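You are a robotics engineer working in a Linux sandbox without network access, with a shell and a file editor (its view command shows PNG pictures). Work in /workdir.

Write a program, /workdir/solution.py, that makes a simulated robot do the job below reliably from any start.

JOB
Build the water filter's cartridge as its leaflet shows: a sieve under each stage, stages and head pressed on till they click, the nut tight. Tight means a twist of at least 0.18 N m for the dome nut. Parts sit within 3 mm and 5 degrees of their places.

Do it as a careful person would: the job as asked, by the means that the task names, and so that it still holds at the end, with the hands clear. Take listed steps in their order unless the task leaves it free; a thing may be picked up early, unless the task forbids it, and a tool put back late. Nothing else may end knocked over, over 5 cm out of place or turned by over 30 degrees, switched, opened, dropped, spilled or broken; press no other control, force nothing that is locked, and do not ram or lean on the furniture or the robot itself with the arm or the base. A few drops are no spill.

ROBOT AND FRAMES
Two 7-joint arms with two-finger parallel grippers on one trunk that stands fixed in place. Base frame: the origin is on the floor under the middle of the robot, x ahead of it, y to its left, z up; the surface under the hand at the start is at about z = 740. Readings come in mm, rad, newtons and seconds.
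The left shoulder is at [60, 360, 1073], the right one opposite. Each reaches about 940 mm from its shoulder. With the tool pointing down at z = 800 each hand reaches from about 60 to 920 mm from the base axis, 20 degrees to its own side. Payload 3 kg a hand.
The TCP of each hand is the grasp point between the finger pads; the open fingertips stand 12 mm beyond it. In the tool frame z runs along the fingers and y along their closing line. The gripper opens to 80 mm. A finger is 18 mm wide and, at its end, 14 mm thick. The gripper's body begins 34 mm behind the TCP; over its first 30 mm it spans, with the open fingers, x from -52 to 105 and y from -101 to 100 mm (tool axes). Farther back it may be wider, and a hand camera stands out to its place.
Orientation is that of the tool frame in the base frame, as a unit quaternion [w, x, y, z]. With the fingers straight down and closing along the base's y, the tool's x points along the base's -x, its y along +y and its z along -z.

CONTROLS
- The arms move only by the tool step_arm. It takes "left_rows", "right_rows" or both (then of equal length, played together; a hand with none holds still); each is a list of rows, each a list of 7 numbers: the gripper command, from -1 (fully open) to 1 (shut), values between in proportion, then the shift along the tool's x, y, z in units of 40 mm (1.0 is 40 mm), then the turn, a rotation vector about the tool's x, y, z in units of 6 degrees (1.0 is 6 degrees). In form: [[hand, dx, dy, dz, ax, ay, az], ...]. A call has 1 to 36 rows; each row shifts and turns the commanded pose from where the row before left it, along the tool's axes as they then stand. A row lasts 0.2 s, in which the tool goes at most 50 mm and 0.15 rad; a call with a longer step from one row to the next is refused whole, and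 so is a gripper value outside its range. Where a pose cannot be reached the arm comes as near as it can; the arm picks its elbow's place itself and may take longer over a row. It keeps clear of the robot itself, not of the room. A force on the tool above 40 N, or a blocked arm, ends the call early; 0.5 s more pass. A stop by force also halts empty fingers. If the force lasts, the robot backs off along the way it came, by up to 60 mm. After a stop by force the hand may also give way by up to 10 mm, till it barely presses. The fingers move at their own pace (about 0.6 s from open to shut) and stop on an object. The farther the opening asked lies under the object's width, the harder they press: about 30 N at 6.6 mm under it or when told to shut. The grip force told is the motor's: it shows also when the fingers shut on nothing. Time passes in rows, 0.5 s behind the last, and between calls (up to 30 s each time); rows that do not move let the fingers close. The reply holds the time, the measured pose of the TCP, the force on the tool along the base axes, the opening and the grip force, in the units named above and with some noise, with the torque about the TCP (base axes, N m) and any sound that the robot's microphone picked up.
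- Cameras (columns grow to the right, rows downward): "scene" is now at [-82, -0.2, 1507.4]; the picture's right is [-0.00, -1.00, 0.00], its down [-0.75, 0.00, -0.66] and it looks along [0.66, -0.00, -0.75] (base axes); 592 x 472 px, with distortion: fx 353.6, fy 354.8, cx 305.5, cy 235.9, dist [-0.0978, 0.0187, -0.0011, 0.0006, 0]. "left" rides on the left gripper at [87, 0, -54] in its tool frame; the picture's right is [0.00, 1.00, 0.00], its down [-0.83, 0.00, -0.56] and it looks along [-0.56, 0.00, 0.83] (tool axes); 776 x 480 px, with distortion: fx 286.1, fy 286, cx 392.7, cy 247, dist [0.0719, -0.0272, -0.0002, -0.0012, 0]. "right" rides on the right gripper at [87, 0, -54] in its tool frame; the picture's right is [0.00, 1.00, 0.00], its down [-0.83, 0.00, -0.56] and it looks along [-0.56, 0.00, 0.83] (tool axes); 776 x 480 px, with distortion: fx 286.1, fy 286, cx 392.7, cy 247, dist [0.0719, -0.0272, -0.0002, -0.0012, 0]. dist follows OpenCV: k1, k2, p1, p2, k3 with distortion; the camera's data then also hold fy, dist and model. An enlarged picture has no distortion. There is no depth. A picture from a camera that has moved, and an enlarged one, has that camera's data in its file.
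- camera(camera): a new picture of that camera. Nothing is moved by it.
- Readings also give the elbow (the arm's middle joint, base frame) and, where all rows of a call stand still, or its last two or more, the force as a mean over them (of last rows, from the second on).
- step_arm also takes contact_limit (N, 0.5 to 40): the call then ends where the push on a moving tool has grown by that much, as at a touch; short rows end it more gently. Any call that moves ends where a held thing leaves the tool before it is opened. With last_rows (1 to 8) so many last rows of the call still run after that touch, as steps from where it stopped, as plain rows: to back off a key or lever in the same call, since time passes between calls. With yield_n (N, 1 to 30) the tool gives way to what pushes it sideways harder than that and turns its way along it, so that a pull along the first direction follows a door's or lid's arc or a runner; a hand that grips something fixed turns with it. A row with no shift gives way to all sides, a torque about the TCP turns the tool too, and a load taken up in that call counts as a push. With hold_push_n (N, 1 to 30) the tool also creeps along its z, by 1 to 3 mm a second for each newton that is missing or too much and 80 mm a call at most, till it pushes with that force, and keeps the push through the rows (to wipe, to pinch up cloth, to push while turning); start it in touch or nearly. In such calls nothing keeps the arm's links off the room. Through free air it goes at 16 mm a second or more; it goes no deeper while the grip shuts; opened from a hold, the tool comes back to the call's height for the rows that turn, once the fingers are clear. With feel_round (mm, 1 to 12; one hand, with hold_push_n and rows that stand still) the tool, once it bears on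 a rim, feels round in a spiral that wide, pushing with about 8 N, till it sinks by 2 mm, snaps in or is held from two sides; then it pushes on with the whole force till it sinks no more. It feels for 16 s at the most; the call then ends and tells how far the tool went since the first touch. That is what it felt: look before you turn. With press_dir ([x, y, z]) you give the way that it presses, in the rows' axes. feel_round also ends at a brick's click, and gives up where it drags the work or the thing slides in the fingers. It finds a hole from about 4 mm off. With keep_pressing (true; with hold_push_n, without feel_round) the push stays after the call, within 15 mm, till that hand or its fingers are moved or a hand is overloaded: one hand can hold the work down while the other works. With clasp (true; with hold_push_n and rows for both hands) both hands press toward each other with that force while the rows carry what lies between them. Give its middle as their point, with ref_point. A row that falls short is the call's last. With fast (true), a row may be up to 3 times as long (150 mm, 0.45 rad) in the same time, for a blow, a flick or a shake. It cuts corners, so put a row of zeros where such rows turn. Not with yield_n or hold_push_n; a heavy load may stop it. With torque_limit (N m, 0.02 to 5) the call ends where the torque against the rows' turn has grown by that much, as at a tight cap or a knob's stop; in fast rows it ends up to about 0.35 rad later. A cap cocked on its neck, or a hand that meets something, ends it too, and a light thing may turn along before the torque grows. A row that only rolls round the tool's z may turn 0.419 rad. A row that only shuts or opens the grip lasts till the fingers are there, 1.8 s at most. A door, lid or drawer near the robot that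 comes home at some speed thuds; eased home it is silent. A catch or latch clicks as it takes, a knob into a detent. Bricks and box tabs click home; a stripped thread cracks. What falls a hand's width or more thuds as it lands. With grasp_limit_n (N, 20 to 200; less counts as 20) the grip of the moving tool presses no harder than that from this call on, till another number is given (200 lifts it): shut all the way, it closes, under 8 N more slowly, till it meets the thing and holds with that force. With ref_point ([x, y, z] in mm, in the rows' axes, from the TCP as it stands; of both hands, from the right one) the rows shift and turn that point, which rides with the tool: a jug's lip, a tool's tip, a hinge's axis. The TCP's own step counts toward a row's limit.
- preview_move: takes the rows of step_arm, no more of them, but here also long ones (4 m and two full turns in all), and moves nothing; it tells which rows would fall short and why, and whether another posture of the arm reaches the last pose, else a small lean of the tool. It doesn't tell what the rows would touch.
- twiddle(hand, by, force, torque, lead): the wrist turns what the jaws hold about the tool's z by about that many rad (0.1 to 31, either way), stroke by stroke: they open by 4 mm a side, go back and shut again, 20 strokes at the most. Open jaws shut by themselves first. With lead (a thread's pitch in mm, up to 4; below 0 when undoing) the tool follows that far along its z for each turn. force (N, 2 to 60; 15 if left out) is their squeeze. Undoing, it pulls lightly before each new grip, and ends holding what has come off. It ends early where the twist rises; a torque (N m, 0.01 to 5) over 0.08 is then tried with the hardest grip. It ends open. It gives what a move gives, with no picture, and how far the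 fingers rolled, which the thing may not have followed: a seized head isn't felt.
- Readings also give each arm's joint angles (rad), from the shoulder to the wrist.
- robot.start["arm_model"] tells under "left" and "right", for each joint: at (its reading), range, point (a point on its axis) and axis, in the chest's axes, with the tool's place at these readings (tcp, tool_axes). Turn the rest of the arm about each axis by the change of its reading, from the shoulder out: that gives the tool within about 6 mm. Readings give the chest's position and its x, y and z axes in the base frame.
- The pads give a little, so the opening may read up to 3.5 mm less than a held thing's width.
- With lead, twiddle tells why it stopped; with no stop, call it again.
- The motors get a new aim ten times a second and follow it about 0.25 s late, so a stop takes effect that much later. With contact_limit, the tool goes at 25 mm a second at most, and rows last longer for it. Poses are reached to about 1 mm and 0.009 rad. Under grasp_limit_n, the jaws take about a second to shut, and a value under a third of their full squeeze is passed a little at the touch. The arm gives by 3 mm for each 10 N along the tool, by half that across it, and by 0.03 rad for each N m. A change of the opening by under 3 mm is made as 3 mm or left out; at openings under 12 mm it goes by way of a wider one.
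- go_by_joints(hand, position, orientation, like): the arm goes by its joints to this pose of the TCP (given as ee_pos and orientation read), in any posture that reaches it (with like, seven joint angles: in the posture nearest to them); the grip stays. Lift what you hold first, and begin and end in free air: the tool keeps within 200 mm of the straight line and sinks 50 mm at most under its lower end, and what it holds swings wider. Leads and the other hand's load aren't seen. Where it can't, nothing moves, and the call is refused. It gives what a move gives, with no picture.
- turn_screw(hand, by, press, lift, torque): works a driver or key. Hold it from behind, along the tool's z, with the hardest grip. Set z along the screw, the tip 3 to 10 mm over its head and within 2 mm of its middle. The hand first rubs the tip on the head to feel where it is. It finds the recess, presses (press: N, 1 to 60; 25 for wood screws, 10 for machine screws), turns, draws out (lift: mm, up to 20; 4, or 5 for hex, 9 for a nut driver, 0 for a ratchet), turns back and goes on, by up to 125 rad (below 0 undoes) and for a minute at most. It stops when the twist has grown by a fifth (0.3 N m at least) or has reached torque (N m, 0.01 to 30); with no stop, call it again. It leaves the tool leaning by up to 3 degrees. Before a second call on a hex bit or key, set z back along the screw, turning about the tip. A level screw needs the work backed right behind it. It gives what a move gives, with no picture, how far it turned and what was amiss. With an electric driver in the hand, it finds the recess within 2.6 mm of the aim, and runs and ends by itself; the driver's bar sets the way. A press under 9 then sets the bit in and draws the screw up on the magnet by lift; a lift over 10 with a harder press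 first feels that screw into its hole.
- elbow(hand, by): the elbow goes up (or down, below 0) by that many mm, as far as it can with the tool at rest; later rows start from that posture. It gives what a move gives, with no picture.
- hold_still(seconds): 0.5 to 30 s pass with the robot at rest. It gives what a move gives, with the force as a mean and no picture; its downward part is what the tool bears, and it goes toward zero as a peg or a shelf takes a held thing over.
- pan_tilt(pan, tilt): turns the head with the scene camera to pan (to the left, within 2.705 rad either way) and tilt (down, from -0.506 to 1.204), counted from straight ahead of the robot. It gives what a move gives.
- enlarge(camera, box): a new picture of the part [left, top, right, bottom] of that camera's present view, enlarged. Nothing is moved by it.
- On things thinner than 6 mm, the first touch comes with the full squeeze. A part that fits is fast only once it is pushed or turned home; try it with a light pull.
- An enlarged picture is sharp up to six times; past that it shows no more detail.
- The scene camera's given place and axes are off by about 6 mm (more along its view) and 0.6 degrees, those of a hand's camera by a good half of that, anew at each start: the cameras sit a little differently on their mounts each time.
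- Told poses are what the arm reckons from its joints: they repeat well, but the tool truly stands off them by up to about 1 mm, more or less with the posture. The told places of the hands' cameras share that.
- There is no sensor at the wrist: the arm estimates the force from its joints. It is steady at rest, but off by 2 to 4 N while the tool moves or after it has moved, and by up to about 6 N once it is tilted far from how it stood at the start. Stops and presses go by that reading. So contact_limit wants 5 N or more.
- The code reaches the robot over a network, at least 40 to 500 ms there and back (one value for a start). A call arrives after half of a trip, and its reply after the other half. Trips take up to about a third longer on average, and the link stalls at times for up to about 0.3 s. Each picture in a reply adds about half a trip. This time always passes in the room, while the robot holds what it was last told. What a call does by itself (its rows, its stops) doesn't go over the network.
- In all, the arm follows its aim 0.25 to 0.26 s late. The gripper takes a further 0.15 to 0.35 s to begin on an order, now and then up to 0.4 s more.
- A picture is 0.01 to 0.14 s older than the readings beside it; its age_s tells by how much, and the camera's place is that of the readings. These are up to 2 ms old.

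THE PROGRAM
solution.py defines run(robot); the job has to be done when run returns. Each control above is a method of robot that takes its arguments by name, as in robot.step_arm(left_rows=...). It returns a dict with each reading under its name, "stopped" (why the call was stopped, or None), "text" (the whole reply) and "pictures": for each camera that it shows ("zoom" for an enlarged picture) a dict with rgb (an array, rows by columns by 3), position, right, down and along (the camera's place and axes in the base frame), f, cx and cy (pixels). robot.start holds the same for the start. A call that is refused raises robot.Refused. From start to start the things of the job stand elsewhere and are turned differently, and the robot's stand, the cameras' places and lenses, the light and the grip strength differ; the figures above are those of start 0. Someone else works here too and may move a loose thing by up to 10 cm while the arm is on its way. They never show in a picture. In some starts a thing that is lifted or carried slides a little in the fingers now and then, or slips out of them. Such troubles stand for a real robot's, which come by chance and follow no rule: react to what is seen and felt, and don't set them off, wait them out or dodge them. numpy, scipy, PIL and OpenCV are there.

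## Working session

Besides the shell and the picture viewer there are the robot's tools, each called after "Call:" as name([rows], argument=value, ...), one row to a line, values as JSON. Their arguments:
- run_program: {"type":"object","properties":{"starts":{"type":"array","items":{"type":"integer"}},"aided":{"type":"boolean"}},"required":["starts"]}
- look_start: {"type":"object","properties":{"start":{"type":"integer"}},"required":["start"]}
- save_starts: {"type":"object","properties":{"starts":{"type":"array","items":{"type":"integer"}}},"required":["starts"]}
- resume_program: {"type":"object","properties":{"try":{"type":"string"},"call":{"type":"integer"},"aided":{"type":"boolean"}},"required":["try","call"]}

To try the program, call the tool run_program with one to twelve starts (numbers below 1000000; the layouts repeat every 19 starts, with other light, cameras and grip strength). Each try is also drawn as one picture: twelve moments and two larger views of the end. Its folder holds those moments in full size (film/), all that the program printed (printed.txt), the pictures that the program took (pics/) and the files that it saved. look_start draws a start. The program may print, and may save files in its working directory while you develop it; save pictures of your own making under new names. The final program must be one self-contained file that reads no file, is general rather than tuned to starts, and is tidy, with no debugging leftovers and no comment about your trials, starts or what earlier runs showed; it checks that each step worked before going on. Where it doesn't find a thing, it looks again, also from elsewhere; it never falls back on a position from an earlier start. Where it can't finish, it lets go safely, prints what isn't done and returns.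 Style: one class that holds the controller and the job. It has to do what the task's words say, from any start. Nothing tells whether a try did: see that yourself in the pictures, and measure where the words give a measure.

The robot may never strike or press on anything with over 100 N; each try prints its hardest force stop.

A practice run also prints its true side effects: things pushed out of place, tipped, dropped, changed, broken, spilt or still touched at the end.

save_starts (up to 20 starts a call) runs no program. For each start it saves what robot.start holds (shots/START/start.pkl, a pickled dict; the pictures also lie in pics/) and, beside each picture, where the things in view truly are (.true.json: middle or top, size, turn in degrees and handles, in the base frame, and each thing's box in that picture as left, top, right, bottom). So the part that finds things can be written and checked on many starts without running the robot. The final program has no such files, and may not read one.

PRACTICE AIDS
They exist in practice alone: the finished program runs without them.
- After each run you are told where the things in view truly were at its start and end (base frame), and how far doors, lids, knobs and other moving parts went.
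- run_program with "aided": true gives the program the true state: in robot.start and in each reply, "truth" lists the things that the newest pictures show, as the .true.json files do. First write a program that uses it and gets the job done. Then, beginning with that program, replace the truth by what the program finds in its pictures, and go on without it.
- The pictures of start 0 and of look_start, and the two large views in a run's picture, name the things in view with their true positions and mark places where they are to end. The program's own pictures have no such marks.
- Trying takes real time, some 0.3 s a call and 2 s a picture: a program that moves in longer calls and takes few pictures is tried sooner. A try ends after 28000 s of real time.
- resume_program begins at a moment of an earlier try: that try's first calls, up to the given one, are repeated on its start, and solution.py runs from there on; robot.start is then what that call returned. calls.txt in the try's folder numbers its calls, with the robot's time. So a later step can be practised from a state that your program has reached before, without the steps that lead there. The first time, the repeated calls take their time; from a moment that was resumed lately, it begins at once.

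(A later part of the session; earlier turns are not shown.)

```bash
cd /workdir && awk '/pick sieve/{f=1} f' runs/013_start25/log.txt | cut -c1-190 | head -150
```

```text
[152s c47] pick sieve
[152s c47]  plan sieve left spin 300 lean 0 slope 1 heading -60 tilt None spare 4 0.1s
[155s c48]     step l 12  [633.3  87.6 823.9] F [ 1.5 -1.4  0.9] Mz 0.13 -0.08 w 31.7  
[155s c49]   seek#35 inspect sieve mark 0.80 score 2069 at [635.6  88.3 752.3] tilt 0.3 vs guess [-1.1  1.2  3.6]
[158s c50]     step l 1  [633.1  88.6 800.3] F [ 0.5 -1.   1.7] Mz 0.18 -0.15 w 31.7  
[160s c51]     step l 8 {'contact_limit': 9} [632.8  88.2 767.5] F [-0.3 -0.9  6.1] Mz 0.14 -0.14 w 31.7  
[162s c52]     step l 1  [633.9  87.7 767.5] F [ 0.7 -1.1  7.2] Mz 0.17 -0.14 w 10.9  
[163s c53]     step l 5  [633.3  88.1 819.5] F [ 0.5 -1.6  0.1] Mz 0.08 -0.14 w 10.9  
[163s c53] lay_in left
[163s c53] line_up left
[165s c54]     step l 5  [632.3 -38.9 873.7] F [-0.5  0.4 -1.4] Mz 0.21 -0.14 w 10.9  
[165s c55]   seek#36 see_load sieve mark 0.37 score 98 at [649.3 -42.7 868.9] tilt 48.9 vs guess [15.9 -5.2 10.2]
[165s c55]  load [-16.1   6.6   4.7] axis [0.717, -0.245, -0.653]
[165s c55] !! line_up there is no clear way for the left arm
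[165s c55] clear_hands
[167s c56]     step l 3  [631.7 -39.  895.2] F [ 0.  -1.4  0.1] Mz 0.05 -0.13 w 10.9  
[167s c56] set_down left
[170s c57]     step l 8  [416.4 -48.  801.5] F [-0.6  0.2  2.8] Mz 0.24 -0.16 w 10.9  
[172s c58]     step l 8 {'contact_limit': 7} [417.3 -48.4 767.2] F [-0.4 -1.4  3.2] Mz 0.17 -0.14 w 10.9  stopped in row 8 (left hand): the force on the tool changed by as much as was asked;
[173s c59]     step l 1  [417.2 -48.4 767.2] F [-0.6 -1.6  3.3] Mz 0.16 -0.15 w 25.0  
[175s c60]     step l 4  [454.9 -39.4 813.2] F [0.3 1.5 0.8] Mz 0.37 -0.16 w 25.0  
[175s c61]   seek#37 inspect sieve mark 0.63 score 1204 at [404.7 -51.8 739.8] tilt 23.5 vs guess [-22.7  -5.9 -12.6]
[180s c62]     step l 13  [ 401.   451.9 1096.7] F [ 1.2 -1.3  0.4] Mz 0.03 -0.25 w 25.0  
[180s c62] pick sieve
[180s c62]  plan sieve left spin 345 lean 0 slope 0 heading -15 tilt None spare 10 0.1s
[183s c63]     step l 11  [634.1 172.4 824.6] F [-0.3  1.1  0.2] Mz 0.2 -0.08 w 32.0  
[183s c64]   seek#38 inspect sieve mark 0.83 score 2181 at [633.9 173.5 752.3] tilt 0.4 vs guess [-0.8  0.4  2.5]
[186s c65]     step l 1  [634.7 172.6 801. ] F [-0.4  0.   1.5] Mz 0.1 -0.05 w 32.0  
[188s c66]     step l 7 {'contact_limit': 9} [634.4 173.2 767.8] F [-1.  -1.3  2.8] Mz 0.09 -0.01 w 32.0  stopped in row 7 (left hand): the force on the tool changed by as much as was asked;
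[188s c66] !! pick the left arm was stopped on its way
[188s c66] clear_hands
[190s c67]     step l 1  [634.3 173.3 767.7] F [-1.1 -1.4  2.4] Mz 0.07 -0.03 w 51.8  
[191s c68]     step l 5  [634.1 172.8 827.8] F [-0.2 -0.9 -0.2] Mz 0.15 -0.03 w 51.8  
[194s c69]     step l 11  [ 399.6  451.1 1098.7] F [-0.2 -0.4  1.8] Mz 0.21 -0.04 w 51.8  
[194s c69] pick sieve
[194s c69]  plan sieve left spin 255 lean 0 slope 0 heading -105 tilt None spare 10 0.1s
[198s c70]     step l 14  [633.9 173.  826.8] F [-1.1  0.8  2. ] Mz 0.14 0.07 w 32.0  
[198s c71]   seek#39 inspect sieve mark 0.81 score 2048 at [634.3 173.2 751.9] tilt 0.4 vs guess [ 0.6 -0.3 -0.6]
[201s c72]     step l 1  [634.2 173.2 802.5] F [-0.4 -0.2  3.5] Mz 0.09 0.01 w 32.0  
[203s c73]     step l 7 {'contact_limit': 9} [634.5 173.1 767.7] F [-0.2 -0.1  4.1] Mz 0.14 0.04 w 32.0  
[204s c74]     step l 1  [634.4 173.1 767.8] F [-0.5 -0.5  5. ] Mz 0.15 0.03 w 10.9  
[206s c75]     step l 5  [634.2 173.5 821.4] F [ 1.3 -1.   0.3] Mz 0.12 -0.02 w 10.9  
[206s c75] lay_in left
[206s c75] line_up left
[208s c76]     step l 9  [635.1 -37.4 876.9] F [-0.7  0.2  1.6] Mz 0.24 -0.12 w 10.9  
[208s c77]   seek#40 see_load sieve mark 0.54 score 88 at [635.1 -37.8 861.3] tilt 0.5 vs guess [ 0.3 -0.5  0. ]
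[208s c77]  load [ 0.1 -0.4 15.5] axis [-0.001, 0.002, -1.0]
[208s c78]  tower#41 cage [635.8 -37.  751.8] 0.68
[212s c79]     step l 3  [635.2 -37.3 846.2] F [0.3 0.2 0.8] Mz 0.07 -0.12 w 10.9  
[214s c80]     step l 4 {'contact_limit': 7} [635.6 -37.3 834.6] F [ 0.  -0.6  1.1] Mz 0.26 -0.09 w 10.9  
[215s c81]     step l 1  [635.6 -37.3 834.8] F [ 0.1 -0.6  1.1] Mz 0.26 -0.11 w 10.9  
[216s c82]     step l 1  [636.6 -35.8 834.7] F [ 0.  -0.5  1.4] Mz 0.23 -0.1 w 10.9  
[216s c83]     step l 1  [636.4 -37.2 834.3] F [-0.1 -0.5  1.9] Mz 0.29 -0.11 w 10.9  
[217s c84]     step l 1  [635.3 -36.9 834.4] F [0.  0.  2.3] Mz 0.2 -0.1 w 10.9  
[220s c85]     step l 10 {'contact_limit': 7} [635.9 -36.9 817.6] F [-2.  -1.2  5.5] Mz 0.09 -0.11 w 10.9  
[222s c86]     step l 1  [635.8 -37.  817.5] F [-0.9 -1.5 -0.3] Mz 0.06 -0.1 w 18.6  
[224s c87]     step l 5  [636.  -36.  869.7] F [0.8 0.2 0.3] Mz 0.09 -0.11 w 18.6  
[224s c88]   seek#42 check_seated sieve mark 0.52 score 384 at [637.2 -36.8 801.5] tilt 1.8 vs guess [ 1.4  0.2 -0.4]
[224s c88] DONE sieve
[229s c89]     step l 14  [ 399.7  449.9 1098.6] F [-0.7 -0.8  2. ] Mz 0.13 -0.08 w 18.6  
[230s c90]     go_by_joints None
[230s c90] pick clay stage
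[230s c90]  plan clay stage right spin 0 lean 0 slope 0 heading 0 tilt None spare 10 0.2s
[234s c91]     step r 10  [ 745.3 -315.9  848.1] F [-0.2  1.   1. ] Mz 0.3 -0.14 w 80.0  
[234s c92]   seek#43 inspect clay stage mark 0.82 score 7725 at [ 743.2 -316.2  752.5] tilt 0.1 vs guess [-1.5  2.4  2.5]
[240s c93]     step r 1  [ 743.4 -312.9  825.5] F [1.1 1.3 1.3] Mz 0.19 -0.11 w 80.0  
[242s c94]     step r 8 {'contact_limit': 9} [ 743.8 -313.   789.6] F [0.4 0.6 0.8] Mz 0.18 -0.16 w 80.0  
[244s c95]     step r 1  [ 743.8 -313.3  789.9] F [0.3 0.1 1.2] Mz 0.19 -0.13 w 57.9  
[246s c96]     step r 5  [ 743.2 -313.5  843.5] F [ 1.3 -0.6 -1.4] Mz 0.21 -0.1 w 57.9  
[246s c96] press_on right
[246s c96] line_up right
[249s c97]     step r 11  [633.4 -32.5 900.1] F [ 0.9 -1.1 -0.7] Mz 0.14 -0.11 w 57.9  
[249s c98]   seek#44 see_load clay stage mark 0.77 score 7402 at [632.  -31.6 862.8] tilt 0.3 vs guess [-2.2  3.6  0. ]
[249s c98]  load [ 1.   1.4 37.3] axis [-0.004, -0.002, -1.0]
[249s c99]  tower#45 cage [635.7 -37.2 752.1] 0.74
[254s c100]     step r 3  [635.1 -35.8 869.3] F [ 0.3 -0.1  0.1] Mz 0.14 -0.09 w 57.9  
[256s c101]     step r 5 {'contact_limit': 7} [635.7 -36.7 857.1] F [-0.1  1.  -0.1] Mz 0.14 -0.08 w 57.9  
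[257s c102]     step r 1  [637.3 -37.5 857.4] F [-0.1  1.5 -0.4] Mz 0.14 -0.18 w 57.9  
[258s c103]     step r 1  [636.9 -36.6 857.5] F [-0.2  1.7 -0.3] Mz 0.14 -0.18 w 57.9  
[259s c104]     step r 1  [636.8 -37.8 857.2] F [ 0.2  1.3 -0.5] Mz 0.13 -0.15 w 57.9  
[261s c105]     step r 9 {'contact_limit': 9} [636.9 -38.5 845.2] F [ 0.3 -0.9  1.7] Mz 0.15 -0.02 w 57.9  stopped in row 9 (right hand): the force on the tool changed by as much as was aske
[265s c106]     step r 21 {'contact_limit': 26} [638.3 -37.8 843.9] F [1.6 0.  1.9] Mz 0.08 0.01 w 57.9 snap stopped in row 13 (right hand): the force on the tool changed by as much as was a
[266s c107]     step r 1  [635.5 -39.4 844. ] F [ 0.2 -0.3 -1. ] Mz 0.09 -0.01 w 57.9  
[267s c108]     step r 1  [635.7 -38.9 845.3] F [0.9 1.  1.1] Mz 0.08 0.05 w 80.0  
[269s c109]     step r 5  [635.1 -38.8 904.9] F [1.1 0.4 0.1] Mz 0.05 -0.16 w 80.0  
[269s c109] DONE clay stage
[272s c110]     step r 12  [ 402.2 -449.7 1104.5] F [ 0.9 -0.1  0.2] Mz 0.11 -0.06 w 80.0  
[272s c110] pick sieve
[272s c110]  plan sieve left spin 330 lean 0 slope 5 heading 34 tilt None spare 10 0.1s
[273s c111]     step r 1  [ 402.4 -449.9 1104.6] F [ 0.3 -0.6  0.7] Mz 0.17 -0.12 w 80.0  
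[276s c112]     step l 10  [510.4 150.  827.3] F [-0.6 -0.6  0.5] Mz 0.18 0.07 w 32.6  
[276s c113]   seek#46 inspect sieve mark 0.81 score 2137 at [507.2 143.9 752.4] tilt 0.3 vs guess [-0.4  0.2  1.7]
[278s c114]     step l 1  [507.6 144.3 802.5] F [0.2 0.4 1.1] Mz 0.21 -0.05 w 32.6  
[280s c115]     step l 8 {'contact_limit': 9} [507.6 144.5 767.5] F [0.6 0.5 1.5] Mz 0.2 -0.02 w 32.6  
[282s c116]     step l 1  [507.6 144.5 767.6] F [0.5 0.4 1.3] Mz 0.2 -0.05 w 10.6  
[284s c117]     step l 5  [507.7 144.4 821.7] F [ 0.8 -0.7 -0.5] Mz 0.03 -0.01 w 10.6  
[284s c117] lay_in left
[284s c117] line_up left
[286s c118]     step l 9  [637.3 -36.8 911.8] F [-0.6 -0.3  1.4] Mz 0.13 -0.11 w 10.6  
[286s c119]   seek#47 see_load sieve mark 0.58 score 213 at [637.  -36.5 895.6] tilt 0.6 vs guess [ 0.5  0.  -1.2]
[286s c119]  load [ 1.   0.1 15.7] axis [0.002, 0.001, -1.0]
[286s c120]  tower#48 clay stage [634.2 -38.6 806.2] 0.79
[290s c121]     step l 3  [635.7 -38.8 881.4] F [-0.2 -1.1  1.2] Mz 0.14 -0.11 w 10.6  
[292s c122]     step l 5 {'contact_limit': 7} [635.7 -38.5 869.6] F [ 0.9 -1.2  1.9] Mz 0.17 -0.12 w 10.6  
[293s c123]     step l 1  [634.7 -38.6 869.7] F [ 1.6 -0.9  1.4] Mz 0.15 -0.09 w 10.6  
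[294s c124]     step l 1  [635.5 -39.6 869.8] F [1.2 0.2 1.1] Mz 0.15 -0.12 w 10.6  
[294s c125]     step l 1  [634.6 -39.6 869.9] F [ 0.7 -0.4  1.4] Mz 0.11 -0.12 w 10.6  
[295s c126]     step l 1  [634.5 -38.6 869.8] F [ 0.6 -0.5  1.2] Mz 0.17 -0.11 w 10.6  
[299s c127]     step l 11 {'contact_limit': 7} [634.9 -39.  852.6] F [ 1.5 -0.5  2.5] Mz 0.24 -0.11 w 10.6  stopped in row 11 (left hand): the force on the tool changed by as much as was ask
[300s c128]     step l 1  [634.8 -39.  852.6] F [ 1.6 -0.6  2. ] Mz 0.23 -0.12 w 18.2  
[302s c129]     step l 5  [635.3 -38.6 907.3] F [-0.3 -0.9  0.7] Mz 0.1 -0.12 w 18.2  
[302s c130]   seek#49 check_seated sieve mark 0.59 score 473 at [634.4 -38.4 837.3] tilt 0.6 vs guess [0.2 0.1 0.4]
[302s c130] DONE sieve
[307s c131]     step l 13  [ 399.7  449.4 1100.2] F [ 1.  -3.2  0.6] Mz 0.14 -0.04 w 18.2  
[307s c131] pick sand stage
[307s c131]  plan sand stage left spin 330 lean 0 slope 0 heading -30 tilt None spare 10 0.2s
[308s c132]     step r 1  [ 402.5 -449.9 1104.6] F [1.1 1.5 0.1] Mz 0.21 -0.08 w 80.0  
[312s c133]     step l 13  [736.9  76.2 847.9] F [0.2 0.1 0.1] Mz 0.03 -0.17 w 78.4  
[312s c134]   seek#50 inspect sand stage mark 0.68 score 6276 at [736.4  76.3 752.2] tilt 0.3 vs guess [-0.1  0.9  1.1]
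[318s c135]     step l 1  [736.3  76.6 824.3] F [ 0.7 -1.   1.9] Mz 0.12 -0.14 w 78.4  
[320s c136]     step l 8 {'contact_limit': 9} [736.7  76.7 789.1] F [-0.2 -1.1  1.8] Mz 0.17 -0.14 w 78.4  
[322s c137]     step l 1  [736.7  76.7 789.1] F [ 0.4 -1.4  4. ] Mz 0.18 -0.13 w 57.3  
[324s c138]     step l 5  [736.2  76.7 842.9] F [ 1.7 -1.7  0.6] Mz 0.23 -0.17 w 57.3  
[324s c138] press_on left
[324s c138] line_up left
[326s c139]     step l 6  [634.8 -38.  932.7] F [ 0.4  0.2 -0.2] Mz 0.1 -0.09 w 57.3  
[326s c140]   seek#51 see_load sand stage mark 0.66 score 5475 at [634.4 -37.9 896.8] tilt 0.2 vs guess [0.  0.4 0.9]
[326s c140]  load [ 0.5 -0.1 35.9] axis [-0.001, -0.002, -1.0]
[326s c141]  tower#52 clay stage [634.5 -38.6 806.3] 0.78
[332s c142]     step l 3  [634.7 -39.  902.2] F [-0.7 -0.2  1.2] Mz 0.12 -0.08 w 57.3  
[334s c143]     step l 5 {'contact_limit': 7} [635.2 -38.9 889.8] F [-0.4 -0.3 -0.2] Mz 0.2 -0.09 w 57.3  
[336s c144]     step l 9 {'contact_limit': 9} [635.4 -38.7 879.6] F [1.  0.2 1.9] Mz 0.29 -0.11 w 57.3  stopped in row 9 (left hand): the force on the tool changed by as much as was asked; t
[340s c145]     step l 21 {'contact_limit': 26} [635.7 -39.1 878.4] F [-0.2  0.2  2.2] Mz 0.17 -0.04 w 57.3 snap stopped in row 13 (left hand): the force on the tool changed by as much as wa
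[341s c146]     step l 1  [634.8 -38.4 878.3] F [-0.4 -1.9 -0.9] Mz 0.08 -0.04 w 57.3  
[342s c147]     step l 1  [634.9 -38.3 879.2] F [ 0.9 -1.4  0. ] Mz 0.19 -0.04 w 80.0  
[344s c148]     step l 4  [635.5 -38.1 939.6] F [ 1.8 -1.2 -1.4] Mz 0.06 0.01 w 80.0  
[344s c148] DONE sand stage
[347s c149]     step l 13  [ 401.   449.8 1103.8] F [-0.3 -0.7  1.8] Mz 0.17 -0.04 w 80.0  
[347s c149] pick sieve
[347s c149] !! plan no hand can take the sieve
[347s c149] clear_hands
[348s c150]     step r 1  [ 402.7 -449.6 1104.6] F [0.4 0.5 1. ] Mz 0.13 -0.03 w 80.0  
[350s c151]     step r 6  [ 403.1 -449.8 1164.8] F [ 1.1 -0.8  0.5] Mz 0.14 -0.22 w 80.0  
[351s c152]     step r 2  [ 402.1 -449.9 1105. ] F [-1.1 -0.1  0.6] Mz 0.12 0.0 w 80.0  
[351s c152] pick sieve
[351s c152] !! plan no hand can take the sieve
[351s c152] clear_hands
[352s c153]     step r 1  [ 402.2 -449.9 1104.9] F [-1.2 -0.2  0.2] Mz 0.13 -0.01 w 80.0  
[354s c154]     step r 6  [ 402.5 -449.5 1163.9] F [-0.4  0.1  0.9] Mz 0.07 -0.23 w 80.0  
[355s c155]     step r 2  [ 402.4 -449.4 1104.8] F [0.4 0.2 0.7] Mz 0.0 -0.17 w 80.0  
```

View /workdir/runs/013_start25/sheet0.jpg

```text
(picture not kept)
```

```bash
cd /workdir && grep -v "    step\|hunt" runs/013_start20/log.txt | cut -c1-170 | grep -v "line_up left$\|line_up right$" | head -130; tail -1 runs/013_start20/log.txt; tail -1 runs/013_start25/log.txt
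```

```text
[3s c4]  board (np.float64(142.21725463867188), np.float64(338.566650390625), 0) [656.2 -85.3] -5.2 [(array([858.5, 127.2]), -5.2), (array([ 821.1, -328. ]), -4.2)]
[12s c9] calibrate left
[20s c15] mount [ 2.9  0.3 -2.4] [-0.05, 0.04, -0.2] [662.3 -85.3 752. ] 0.75
[26s c17]     go_by_joints None
[26s c17] calibrate right
[34s c23] mount [-1.   3.6 -1.3] [-0.19, -0.2, 0.02] [662.3 -85.6 752. ] 0.75
[40s c25]     go_by_joints None
[44s c29]  board (np.float64(140.21926879882812), np.float64(340.6339111328125), 0) [660.6 -85.9] -5.0 [(array([851.2, 128.3]), -5.0), (array([ 813.3, -327.1]), -4.0)]
[44s c29] survey
[137s c47] pick sieve
[137s c47]  plan sieve left spin 300 lean 0 slope 0 heading -60 tilt None spare 10 0.1s
[140s c49]   seek#32 inspect sieve mark 0.84 score 2336 at [656.   46.3 752.9] tilt 0.1 vs guess [-12.8   7.2   3.3]
[140s c49]  plan sieve left spin 300 lean 0 slope 0 heading -60 tilt None spare 10 0.1s
[143s c51]   seek#33 inspect sieve mark 0.19 score 8 at [629.   65.5 762.4] tilt 46.9 vs guess [-27.   19.1   9.4]
[143s c51] !! pick the sieve is not where it was
[143s c51] clear_hands
[150s c54] pick sieve
[150s c54]  plan sieve left spin 0 lean 0 slope 0 heading 0 tilt None spare 10 0.1s
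[153s c56]   seek#34 inspect sieve mark 0.83 score 2196 at [671.  124.6 753. ] tilt 0.1 vs guess [-0.3 -0.2  3.3]
[161s c60] lay_in left
[163s c62]   seek#35 see_load sieve mark 0.65 score 519 at [666.1 -80.2 858.2] tilt 0.6 vs guess [1.7 1.6 0.5]
[163s c62]  load [-0.1 -0.5 13.3] axis [0.004, 0.002, -1.0]
[163s c63]  tower#36 cage [662.1 -85.5 752.3] 0.69
[176s c73]   seek#37 check_seated sieve mark 0.68 score 747 at [661.5 -85.2 802.9] tilt 0.5 vs guess [-0.7  0.3  0.4]
[176s c73] DONE sieve
[181s c74] pick clay stage
[181s c74]  plan clay stage right spin 345 lean 0 slope 0 heading -15 tilt None spare 10 0.2s
[183s c76]   seek#38 inspect clay stage mark 0.77 score 8024 at [ 668.1 -459.   740.4] tilt 0.2 vs guess [-0.1  1.   0.9]
[194s c80] press_on right
[199s c82]   seek#39 see_load clay stage mark 0.75 score 7385 at [662.3 -83.2 864.4] tilt 0.8 vs guess [-0.6  1.2  0.5]
[199s c82]  load [-1.8 -0.2 35.4] axis [0.004, 0.003, -1.0]
[199s c83]  tower#40 cage [662.3 -85.4 752.2] 0.64
[215s c91] DONE clay stage
[218s c92] pick sieve
[218s c92]  plan sieve left spin 330 lean 0 slope 0 heading -30 tilt None spare 10 0.1s
[221s c94]   seek#41 inspect sieve mark 0.84 score 2181 at [548.1  98.1 752.6] tilt 0.2 vs guess [ 0.5 -0.4  0.4]
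[228s c98] lay_in left
[230s c100]   seek#42 see_load sieve mark 0.65 score 508 at [657.7 -88.5 896.8] tilt 0.5 vs guess [-1.2 -2.1  0.4]
[230s c100]  load [-2.8 -0.3 14.4] axis [0.007, -0.004, -1.0]
[230s c101]  tower#43 clay stage [661.9 -85.2 807. ] 0.84
[243s c110]   seek#44 check_seated sieve mark 0.68 score 790 at [662.2 -83.7 837.7] tilt 0.5 vs guess [ 0.3  1.5 -0. ]
[243s c110] DONE sieve
[248s c111] pick sand stage
[248s c111]  plan sand stage right spin 30 lean -10 slope 10 heading 30 tilt None spare 10 0.2s
[252s c113]   seek#45 inspect sand stage mark 0.76 score 6018 at [ 784.9 -109.8  752.7] tilt 0.1 vs guess [-0.4 -0.2  1.1]
[263s c117] press_on right
[265s c119]   seek#46 see_load sand stage mark 0.69 score 5666 at [657.6 -82.  897.3] tilt 1.3 vs guess [-1.2  2.5 -0. ]
[265s c119]  load [ 2.1 -0.6 33.5] axis [-0.165, 0.009, -0.986]
[265s c120]  tower#47 clay stage [662.1 -83.9 806.7] 0.76
[284s c131] DONE sand stage
[287s c132] pick sieve
[287s c132]  plan sieve left spin 345 lean 0 slope 0 heading -15 tilt None spare 10 0.1s
[289s c134]   seek#48 inspect sieve mark 0.87 score 2284 at [617.3 196.6 752.6] tilt 0.1 vs guess [ 0.6 -0.6  1.3]
[296s c138] lay_in left
[299s c140]   seek#49 see_load sieve mark 0.65 score 465 at [662.6 -83.  929.2] tilt 0.2 vs guess [ 1.2 -0.4 -0.7]
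[299s c140]  load [-2.2 -0.3 14.5] axis [0.004, 0.003, -1.0]
[299s c141]  tower#50 sand stage [661.2 -84.6 842. ] 0.85
[311s c149]   seek#51 check_seated sieve mark 0.68 score 739 at [659.8 -85.  872.9] tilt 0.3 vs guess [-1.4 -0.4  0.3]
[311s c149] DONE sieve
[316s c150] pick zeolite stage
[316s c150]  plan zeolite stage right spin 0 lean 0 slope 0 heading 0 tilt None spare 10 0.2s
[320s c152]   seek#52 inspect zeolite stage mark 0.77 score 6478 at [ 766.1 -348.   752.7] tilt 0.1 vs guess [ 1.2 -1.   0.1]
[330s c156] press_on right
[333s c158]   seek#53 see_load zeolite stage mark 0.72 score 6725 at [660.9 -86.  931.4] tilt 1.3 vs guess [-0.1 -0.2  0.2]
[333s c158]  load [-2.2 -0.3 32.8] axis [0.016, 0.004, -1.0]
[333s c159]  tower#54 sand stage [661.2 -83.9 841.8] 0.8
[351s c170] DONE zeolite stage
[354s c171] survey
[366s c178] pick sieve
[366s c178]  plan sieve left spin 330 lean 0 slope 0 heading -30 tilt None spare 10 0.1s
[370s c180]   seek#56 inspect sieve mark 0.85 score 2224 at [613.3  71.  752.9] tilt 0.1 vs guess [-0.1  0.3  2.4]
[375s c182] !! pick the left arm was stopped on its way
[375s c182] clear_hands
[381s c185] pick sieve
[381s c185]  plan sieve right spin 60 lean 0 slope 0 heading 60 tilt None spare 10 0.1s
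[386s c187]   seek#57 inspect sieve mark 0.82 score 2139 at [612.5  67.9 752.4] tilt 0.1 vs guess [-0.7 -3.1 -0.6]
[394s c191] lay_in right
[397s c193]   seek#58 see_load sieve mark 0.42 score 326 at [657.7 -91.3 973.6] tilt 4.1 vs guess [-2.6 -7.1  4.4]
[397s c193]  load [ 3.2 -8.4 11.3] axis [-0.002, 0.008, -1.0]
[397s c194]  tower#59 zeolite stage [660.9 -84.  876.7] 0.8
[406s c201] !! line_up there is no clear way for the right arm
[406s c201] clear_hands
[407s c202] set_down right
[416s c207]   seek#60 inspect sieve mark 0.80 score 1943 at [452.2 -71.5 741. ] tilt 0.1 vs guess [-0.6  9.7 -3.7]
[421s c208] pick sieve
[421s c208]  plan sieve right spin 15 lean 0 slope 0 heading 15 tilt None spare 10 0.1s
[424s c210]   seek#61 inspect sieve mark 0.79 score 2007 at [452.4 -71.4 740.9] tilt 0.1 vs guess [ 0.1  0.1 -0.1]
[431s c214] lay_in right
[435s c216]   seek#62 see_load sieve mark 0.73 score 750 at [662.3 -84.7 965.3] tilt 0.3 vs guess [ 0.4 -0.1 -0.3]
[435s c216]  load [-0.4 -0.  14.3] axis [0.004, 0.002, -1.0]
[435s c217]  tower#63 zeolite stage [661.2 -83.8 876.9] 0.8
[448s c225]   seek#64 check_seated sieve mark 0.65 score 668 at [660.8 -84.4 907.9] tilt 0.5 vs guess [-0.3 -0.6  0.3]
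[448s c225] DONE sieve
[451s c226] pick carbon stage
[451s c226]  plan carbon stage left spin 345 lean 0 slope 0 heading -15 tilt None spare 10 0.2s
[455s c228]   seek#65 inspect carbon stage mark 0.78 score 8263 at [742.6 195.5 752.8] tilt 0.0 vs guess [-0.4 -3.5  3.2]
[466s c232] press_on left
[469s c234]   seek#66 see_load carbon stage mark 0.76 score 7372 at [662.4 -82.3 967.1] tilt 0.6 vs guess [-0.2  0.8  0.4]
[469s c234]  load [-0.1 -0.1 34.9] axis [0.006, -0.001, -1.0]
[469s c235]  tower#67 zeolite stage [660.8 -84.2 877.4] 0.85
[488s c246] DONE carbon stage
[492s c247] pick head
[492s c247]  plan head right spin 45 lean 0 slope 0 heading 45 tilt None spare 10 0.2s
[495s c249]   seek#68 inspect head mark 0.76 score 3881 at [ 651.7 -209.7  752.3] tilt 0.0 vs guess [0.1 0.2 0.2]
[505s c253] press_on right
[508s c255]   seek#69 see_load head mark 0.64 score 2222 at [ 660.9  -84.8 1002.2] tilt 0.7 vs guess [-0.3 -0.5  0.4]
[508s c255]  load [ 0.3 -0.6 53.5] axis [-0.005, 0.002, -1.0]
[508s c256]  tower#70 carbon stage [660.7 -84.  911.7] 0.82
[524s c263] DONE head
[527s c264] pick seal
[527s c264]  plan seal right spin 15 lean 0 slope 1 heading 15 tilt None spare 10 0.0s
[529s c266]   seek#71 inspect seal mark 0.80 score 1768 at [ 566.4 -211.8  759.9] tilt 0.9 vs guess [0.5 0.6 0.6]
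[536s c270] slip_on_seal right
[540s c272]   seek#72 see_load seal mark 0.03 score 59 at [ 637.9  -83.  1081.3] tilt 15.7 vs guess [-23.8   0.5   7.8]
[540s c272] !! see_load the seal does not show in the hand
[540s c272] clear_hands
[542s c273] set_down right
[550s c278]   seek#73 inspect seal mark 0.02 score 0 at [ 561.4 -242.3  780.8] tilt 10.6 vs guess [-9.   9.6 10.7]
[550s c278] !! set_down the seal is not where it was
[550s c278] Traceback (most recent call last):
  File "solution.py", line 1440, in add
    fit_on.get(kind, self.press_on)(plan.hand)
    ~~~~~~~~~~~~~~~~~~~~~~~~~~~~~~~^^^^^^^^^^^
  File "solution.py", line 1511, in g
    try: r=f(self,*a,**k)
           ~^^^^^^^^^^^^^
  File "solution.py", line 1322, in slip_on_seal
    seat = self.enter(hand, 14, 46, 52)
  File "solution.py", line 1277, in enter
    seat = self.line_up(hand)
[550s c278] real 957 cpu 176
[366s c164] real 578 cpu 131
```

View /workdir/runs/013_start20/sheet1.jpg

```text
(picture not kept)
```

```bash
cd /workdir && grep -E "c(4[89]|5[0-3]|18[0-9]|19[0-9]|20[0-6]|26[5-9]|27[0-7])\]" runs/013_start20/log.txt | grep "  step" | cut -c1-200; grep -h "contact_limit': \(26\|32\|36\)" runs/013_start2*/log.txt | cut -c1-150
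```

```text
[140s c48]     step l 13  [669.3  42.8 823. ] F [-0.7 -0.4  0.1] Mz 0.0 0.07 w 32.3  
[143s c50]     step l 1  [656.6  49.6 824.9] F [1.4 0.3 0.9] Mz -0.02 0.19 w 32.3  
[145s c52]     step l 1  [656.9  50.  824.7] F [ 1.3 -0.6  0.9] Mz 0.13 0.18 w 52.5  
[147s c53]     step l 6  [657.   49.4 884.4] F [-0.3  0.1 -2. ] Mz 0.01 0.17 w 52.5  
[373s c181]     step l 1  [610.5  72.4 800.2] F [ 0.9  1.  -0.3] Mz 0.08 0.34 w 32.3  
[375s c182]     step l 8 {'contact_limit': 9} [611.2  72.8 767. ] F [ 0.5 -1.   0.6] Mz 0.14 0.31 w 32.3  stopped in row 8 (left hand): the force on the tool changed by as much as was asked; the comma
[376s c183]     step l 1  [611.2  72.8 767. ] F [ 0.3 -1.   0.4] Mz 0.17 0.32 w 52.1  
[378s c184]     step l 6  [611.1  73.2 826.2] F [ 0.1 -0.8 -0.4] Mz -0.06 0.31 w 52.1  
[381s c185]     step l 12  [ 400.8  451.2 1100.2] F [ 0.3 -0.2 -1.4] Mz 0.07 0.02 w 52.1  
[386s c186]     step r 21  [610.4  71.  829.6] F [0.8 0.  1.1] Mz 0.07 0.17 w 32.0  
[389s c188]     step r 1  [609.3  68.6 804.4] F [-0.4 -0.2  0.8] Mz -0.03 0.14 w 32.0  
[391s c189]     step r 8 {'contact_limit': 9} [609.   67.8 768.4] F [ 0.7 -0.5  1.8] Mz 0.0 0.1 w 32.0  
[392s c190]     step r 1  [609.   67.8 768.5] F [ 0.7 -0.5  2. ] Mz -0.01 0.1 w 10.6  
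[394s c191]     step r 5  [609.4  67.9 823.8] F [-0.3  0.1  0.6] Mz 0.0 0.22 w 10.6  
[397s c192]     step r 13  [657.4 -82.3 985.4] F [0.8 0.2 0.2] Mz -0.03 0.17 w 10.6  
[400s c195]     step r 3  [659.  -75.  949.3] F [ 0.1 -0.7  2. ] Mz 0.0 0.29 w 10.6  
[402s c196]     step r 4 {'contact_limit': 7} [658.9 -75.  938.5] F [-0.4 -0.9  3.7] Mz 0.0 0.14 w 10.6  
[403s c197]     step r 1  [659.7 -74.9 938.4] F [-1.1 -0.2  4.5] Mz 0.0 0.13 w 10.6  
[403s c198]     step r 1  [659.7 -75.  938.4] F [-1.  -0.2  3.8] Mz 0.03 0.13 w 10.6  
[404s c199]     step r 1  [660.5 -75.  938.4] F [-1.8 -0.4  4.7] Mz 0.0 0.19 w 10.6  
[405s c200]     step r 12 {'contact_limit': 7} [660.6 -74.9 938.4] F [-0.6 -1.2  1.6] Mz 0.07 0.23 w 10.6  stopped in row 4 (right hand): the force on the tool changed by as much as was asked; the com
[406s c201]     step r 2  [662.5 -75.9 955.5] F [ 0.   0.  -0.1] Mz 0.09 0.03 w 10.6  
[407s c202]     step r 2  [662.8 -75.7 976. ] F [-0.2 -0.6 -0.1] Mz 0.06 0.13 w 10.6  
[411s c203]     step r 16  [450.  -72.6 792.9] F [-0.7 -0.4  2. ] Mz 0.04 0.05 w 10.6  
[414s c204]     step r 8 {'contact_limit': 7} [450.4 -72.6 756.1] F [-0.2 -0.8  2. ] Mz 0.02 0.13 w 10.6  stopped in row 8 (right hand): the force on the tool changed by as much as was asked; the comm
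[415s c205]     step r 1  [450.4 -72.6 756.1] F [-0.3 -1.   1.6] Mz 0.0 0.13 w 24.8  
[416s c206]     step r 4  [449.9 -72.9 815.8] F [ 0.7 -0.1  0.1] Mz -0.02 0.28 w 24.8  
[529s c265]     step r 9  [ 563.3 -212.3  827.9] F [ 0.1 -0.8  1.5] Mz -0.01 0.25 w 62.4  
[532s c267]     step r 1  [ 564.8 -212.8  801.6] F [-0.5  0.2  2.2] Mz 0.07 0.21 w 62.4  
[534s c268]     step r 7 {'contact_limit': 9} [ 564.7 -213.2  766.4] F [ 1.  -1.   1.7] Mz 0.15 0.09 w 62.4  
[535s c269]     step r 1  [ 564.7 -213.3  766.5] F [ 0.8 -0.9  1.6] Mz 0.15 0.09 w 39.3  
[536s c270]     step r 5  [ 565.  -213.2  820.8] F [ 1.  -0.4  0.9] Mz 0.17 -0.06 w 39.3  
[540s c271]     step r 16  [ 660.   -85.3 1080.6] F [1.2 0.1 2.4] Mz 0.16 0.24 w 39.3  
[542s c273]     step r 3  [ 660.   -86.  1101.1] F [ 1.1 -0.8 -0.9] Mz 0.13 -0.03 w 39.3  
[546s c274]     step r 12  [ 568.7 -253.5  807.5] F [0.1 0.1 1.4] Mz 0.04 0.2 w 39.3  
[548s c275]     step r 8 {'contact_limit': 7} [ 568.4 -253.3  777.3] F [0.8 0.5 1.6] Mz -0.05 0.26 w 39.3  stopped in row 8 (right hand): the force on the tool changed by as much as was asked; the com
[549s c276]     step r 1  [ 568.4 -253.4  777.4] F [ 0.5 -0.1  1.6] Mz -0.04 0.18 w 53.5  
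[550s c277]     step r 4  [ 569.4 -253.3  837.5] F [ 0.  -1.2 -0.6] Mz -0.01 -0.05 w 53.5  
[211s c88]     step r 21 {'contact_limit': 26} [661.7 -85.2 841.7] F [-0.1 -0.8  2. ] Mz -0.01 0.23 w 57.8 snap stopped in row 12 (right hand): the fo
[281s c128]     step r 21 {'contact_limit': 26} [659.3 -84.9 875.1] F [0.5 0.3 1.4] Mz -0.02 0.51 w 57.1 snap stopped in row 13 (right hand): the forc
[348s c167]     step r 20 {'contact_limit': 26} [660.  -84.2 909.7] F [1.2 1.  1.5] Mz 0.01 0.24 w 57.4 snap stopped in row 11 (right hand): the force
[485s c243]     step l 20 {'contact_limit': 26} [662.1 -84.7 947.2] F [ 0.   0.4 -0.2] Mz 0.01 0.24 w 57.1 snap stopped in row 12 (left hand): the for
[520s c260]     step r 21 {'contact_limit': 26} [ 660.9  -83.8 1000.5] F [ 0.2 -1.2  1.6] Mz 0.09 0.18 w 9.2 snap stopped in row 14 (right hand): the 
[265s c106]     step r 21 {'contact_limit': 26} [638.3 -37.8 843.9] F [1.6 0.  1.9] Mz 0.08 0.01 w 57.9 snap stopped in row 13 (right hand): the force
[340s c145]     step l 21 {'contact_limit': 26} [635.7 -39.1 878.4] F [-0.2  0.2  2.2] Mz 0.17 -0.04 w 57.3 snap stopped in row 13 (left hand): the fo
```

```bash
cd /workdir; ls runs; grep -il "seal" runs/0*/printed.txt; for f in runs/00[3-9]*/printed.txt runs/010*/printed.txt; do echo == $f; grep -i -n -A3 "seal" $f | cut -c1-220 | head -14; done
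```

```text
002_start6
003_start6
004_start6
005_start6
006_start6
007_start6
008_start6
009_start6
010_start6
011_start19
011_start21
011_start22
011_start23
011_start24
011_start29
011_start30
011_start32
011_start33
011_start36
011_start37
012_start25
013_start20
013_start25
runs/013_start20/printed.txt
== runs/003_start6/printed.txt
== runs/004_start6/printed.txt
== runs/005_start6/printed.txt
== runs/006_start6/printed.txt
== runs/007_start6/printed.txt
== runs/008_start6/printed.txt
== runs/009_start6/printed.txt
== runs/010_start6/printed.txt
```

```bash
cd /workdir && sed -n 265,275p runs/013_start20/calls.txt | cut -c1-300; cat tools/x3.py | head -40
```

```text
265 529.1 s step_arm
266 529.1 s enlarge
267 531.9 s step_arm
268 533.9 s step_arm
269 534.8 s step_arm
270 536.3 s step_arm
271 540.2 s step_arm
272 540.2 s enlarge
273 542.5 s step_arm
274 545.5 s step_arm
275 547.6 s step_arm
def run(robot):
    b=C(robot); D={'joints':[],'model':robot.start['arm_model'],'start':{k:v for k,v in robot.start.items() if k not in('pictures',)}}
    call=b.call
    def rec(name,**k):
        r=call(name,**k)
        if name=='step_arm': D['joints'].append((k,{h:(b.T(h),r[h+'_joint angles']) for h in HANDS},r['stopped']))
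        return r
    b.call=rec
    def pack(p): return dict(p,rgb=cv2.imencode('.jpg',p['rgb'],[1,96])[1])
    truth={(t['name'],tuple(t['centre'])):t for t in robot.start['truth']}
    for h,s in zip(HANDS,(1,-1)):
        b.mv(h,[660,s*250-30,1150],Ry(20)@DOWN)
    for h in HANDS:
        r=b.call('enlarge',camera=h,box=[0,0,776,480]); D[h]=pack(r['pictures']['zoom']); D[h+'_tool']=b.T(h)
        truth.update({(t['name'],tuple(t['centre'])):t for t in r['truth']})
        D[h+'_full']=pack(b.call('camera',camera=h)['pictures'][h])
    D['truth']=list(truth.values()); D['parts']=[]
    for t in D['truth']:
        if 'leaflet' in t['name'] or 'board' in t['name']: continue
        h='left' if t['centre'][1]>-30 else 'right'
        D['parts'].append((t,h,pack(b.zoom(h,np.array(t['centre'])+[4,-3,0],70))))
    c=np.array([t['centre'] for t in D['truth'] if 'cage' in t['name']][0]); c[2]=752
    b.mv('left',[380,480,1080],DOWN)
    for h,s in (('right',-1),('left',1)):
        D['cal'+h]=[]
        for yaw,tilt,d in [(0,0,230),(s*70,15,260),(-s*70,15,260)]:
            with contextlib.redirect_stdout(LOG): b.view(h,c+[0,0,50],Rz(yaw)@Ry(tilt)@DOWN,d)
            D['cal'+h].append(pack(b.zoom(h,c+[0,0,50],72)))
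        b.mv(h,[380,s*480,1080],DOWN)
    r=b.call('camera',camera='scene'); D['scene']=pack(r['pictures']['scene']); D['end']={k:v for k,v in b.last.items() if k!='pictures'}
    u,v=proj(r['pictures']['scene'],c+[100,0,60])[0]
    D['scenezoom']=pack(b.call('enlarge',camera='scene',box=[int(u-170),int(max(v-110,0)),int(u+170),int(v+140)])['pictures']['zoom'])
    pickle.dump(D,open('data.pkl','wb'))
```

```bash
cd /workdir && for d in runs/00[4-7]_start6; do echo == $d; ls $d | tr '\n' ' '; echo; done; grep -n " 39\.\| 38\.\| 37\.\| 36\.\| 4[01]\.[0-9] " runs/00[4-7]_start6/printed.txt runs/00[4-7]_start6/log.txt 2>/dev/null | cut -c1-230 | head -40
```

```text
== runs/004_start6
calls.txt film film.png pics printed.txt solution.py 
== runs/005_start6
calls.txt film film.png pics printed.txt shots.pkl solution.py 
== runs/006_start6
calls.txt film film.png pics printed.txt shots.pkl solution.py 
== runs/007_start6
calls.txt film film.png log.txt pics printed.txt sheet.png solution.py 
runs/007_start6/log.txt:13:move left [ 400  450 1000] -> [400.  448.5 999.4] ang 0.11 F [-0.8, -0.9, 0.7] w 79.9 None t 37.0
runs/007_start6/log.txt:45:see clay stage lifted [ 741.59 -316.85  820.46] tilt 0.77 q 0.89 in tool [ 0.76 -0.18 37.74]
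runs/007_start6/log.txt:49:see clay stage over [637.02 -37.27 819.68] tilt 0.08 q 0.87 in tool [ 0.61 -0.07 38.01]
runs/007_start6/log.txt:145:see zeolite stage lifted [ 644.51 -260.07  821.74] tilt 0.36 q 0.87 in tool [-0.04 -0.5  36.46]
runs/007_start6/log.txt:149:see zeolite stage over [635.48 -38.6  891.17] tilt 0.09 q 0.88 in tool [-0.13  0.   36.03]
runs/007_start6/log.txt:219:move right [ 631.  -163.   954.4] -> [ 631.  -163.7  954.3] ang 0.3 F [-0.3, 0.2, 1.1] w 40.0 None t 303.4
runs/007_start6/log.txt:220:move right [ 631. -163.  862.] -> [ 631.7 -163.2  862.7] ang 0.27 F [-0.2, -0.5, 1.1] w 40.0 None t 304.6
runs/007_start6/log.txt:222:move right [ 627.2 -157.2  827. ] -> [ 627.2 -156.4  826.2] ang 0.4 F [0.0, -0.9, 1.8] w 40.0 None t 305.8
runs/007_start6/log.txt:223:move right [ 627.2 -157.2  807. ] -> [ 627.  -157.9  806.9] ang 0.3 F [0.0, 0.6, -0.3] w 40.0 None t 306.7
runs/007_start6/log.txt:254:grip right 0 37.4 30.6 None
runs/007_start6/log.txt:255:move right [ 545.1 -169.3  839. ] -> [ 544.5 -169.7  838.5] ang 0.3 F [0.3, 1.0, 0.4] w 37.4 None t 351.4
runs/007_start6/log.txt:257:move right [ 544.5 -169.7 1139.7] -> [ 542.4 -170.2 1139.4] ang None F [0.7, 0.3, 0.0] w 37.4 None t 353.8
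runs/007_start6/log.txt:258:move right [ 635.7  -38.5 1139.7] -> [ 636.1  -37.8 1139.6] ang 0.66 F [-0.8, 0.0, 0.7] w 37.4 None t 357.3
runs/007_start6/log.txt:259:move right [ 629.   -38.3 1048.9] -> [ 628.6  -37.8 1049.7] ang 0.49 F [0.6, -0.1, 0.8] w 37.4 None t 358.5
runs/007_start6/log.txt:261:move right [ 628.6  -38.5 1048. ] -> [ 628.6  -39.1 1047.3] ang 0.47 F [-0.4, 0.0, 2.0] w 37.4 None t 359.5
runs/007_start6/log.txt:262:  down [ 635.73  -38.73 1028.83] [-0.1, 0.2, 1.3] [-0.01, 0.01, 0.02] 37.4 None []
runs/007_start6/log.txt:263:  down [ 635.73  -38.73 1025.63] [-0.5, 0.5, 1.4] [-0.03, -0.04, 0.05] 37.4 None []
runs/007_start6/log.txt:264:  down [ 635.73  -38.63 1023.73] [0.2, 1.1, 3.1] [-0.1, 0.03, 0.0] 37.4 None []
runs/007_start6/log.txt:265:  down [ 636.63  -37.49 1017.07] [0.6, -0.3, 7.4] [0.01, 0.16, -0.06] 37.4 None []
runs/007_start6/log.txt:266:  down [ 636.13  -38.76 1002.63] [0.3, -0.1, 1.9] [-0.03, 0.11, 0.02] 36.6 None []
runs/007_start6/log.txt:267:  down [636.03 -38.56 992.53] [0.5, 0.4, 0.4] [0.01, 0.16, -0.04] 36.6 None []
runs/007_start6/log.txt:268:  down [636.13 -38.56 990.63] [-0.4, 0.5, 0.7] [-0.02, 0.09, -0.04] 36.6 None []
runs/007_start6/log.txt:269:  down [636.03 -38.66 988.63] [0.0, 0.5, 0.0] [-0.06, 0.11, -0.05] 36.6 None []
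runs/007_start6/log.txt:270:  down [636.03 -38.76 986.43] [-1.0, 0.5, 0.9] [-0.08, 0.0, -0.02] 36.6 None []
runs/007_start6/log.txt:271:  down [636.03 -38.66 984.53] [0.0, 0.6, 1.2] [-0.09, 0.1, -0.01] 36.6 None []
runs/007_start6/log.txt:272:  down [636.03 -38.46 983.03] [-0.3, 0.9, 3.2] [-0.13, 0.1, -0.01] 36.6 None []
runs/007_start6/log.txt:273:  down [635.83 -38.46 982.13] [-1.0, 0.9, 4.0] [-0.1, 0.08, -0.01] 36.6 None []
runs/007_start6/log.txt:274:  down [635.87 -38.04 981.94] [-1.3, 0.9, 6.4] [-0.09, 0.08, -0.01] 36.6 None []
runs/007_start6/log.txt:275:  down [636.4  -37.71 981.66] [-1.4, 0.3, 9.9] [-0.01, 0.11, -0.02] 36.6 None []
runs/007_start6/log.txt:312:move right [ 491.  -306.  1091.9] -> [ 491.  -306.3 1091.1] ang 0.49 F [-0.8, 1.5, 0.2] w 40.0 None t 433.2
runs/007_start6/log.txt:313:move right [ 491.  -306.   819.5] -> [ 491.6 -306.4  820.4] ang 0.12 F [0.2, 0.4, 1.1] w 40.0 None t 435.2
runs/007_start6/log.txt:315:move right [ 491.1 -306.7  784.5] -> [ 490.7 -305.7  784.5] ang 0.26 F [0.1, 0.4, -0.6] w 40.0 None t 436.3
runs/007_start6/log.txt:316:move right [ 491.1 -306.7  764.5] -> [ 491.2 -306.7  764. ] ang 0.41 F [-2.0, 1.3, 5.2] w 39.6 None t 437.4
```

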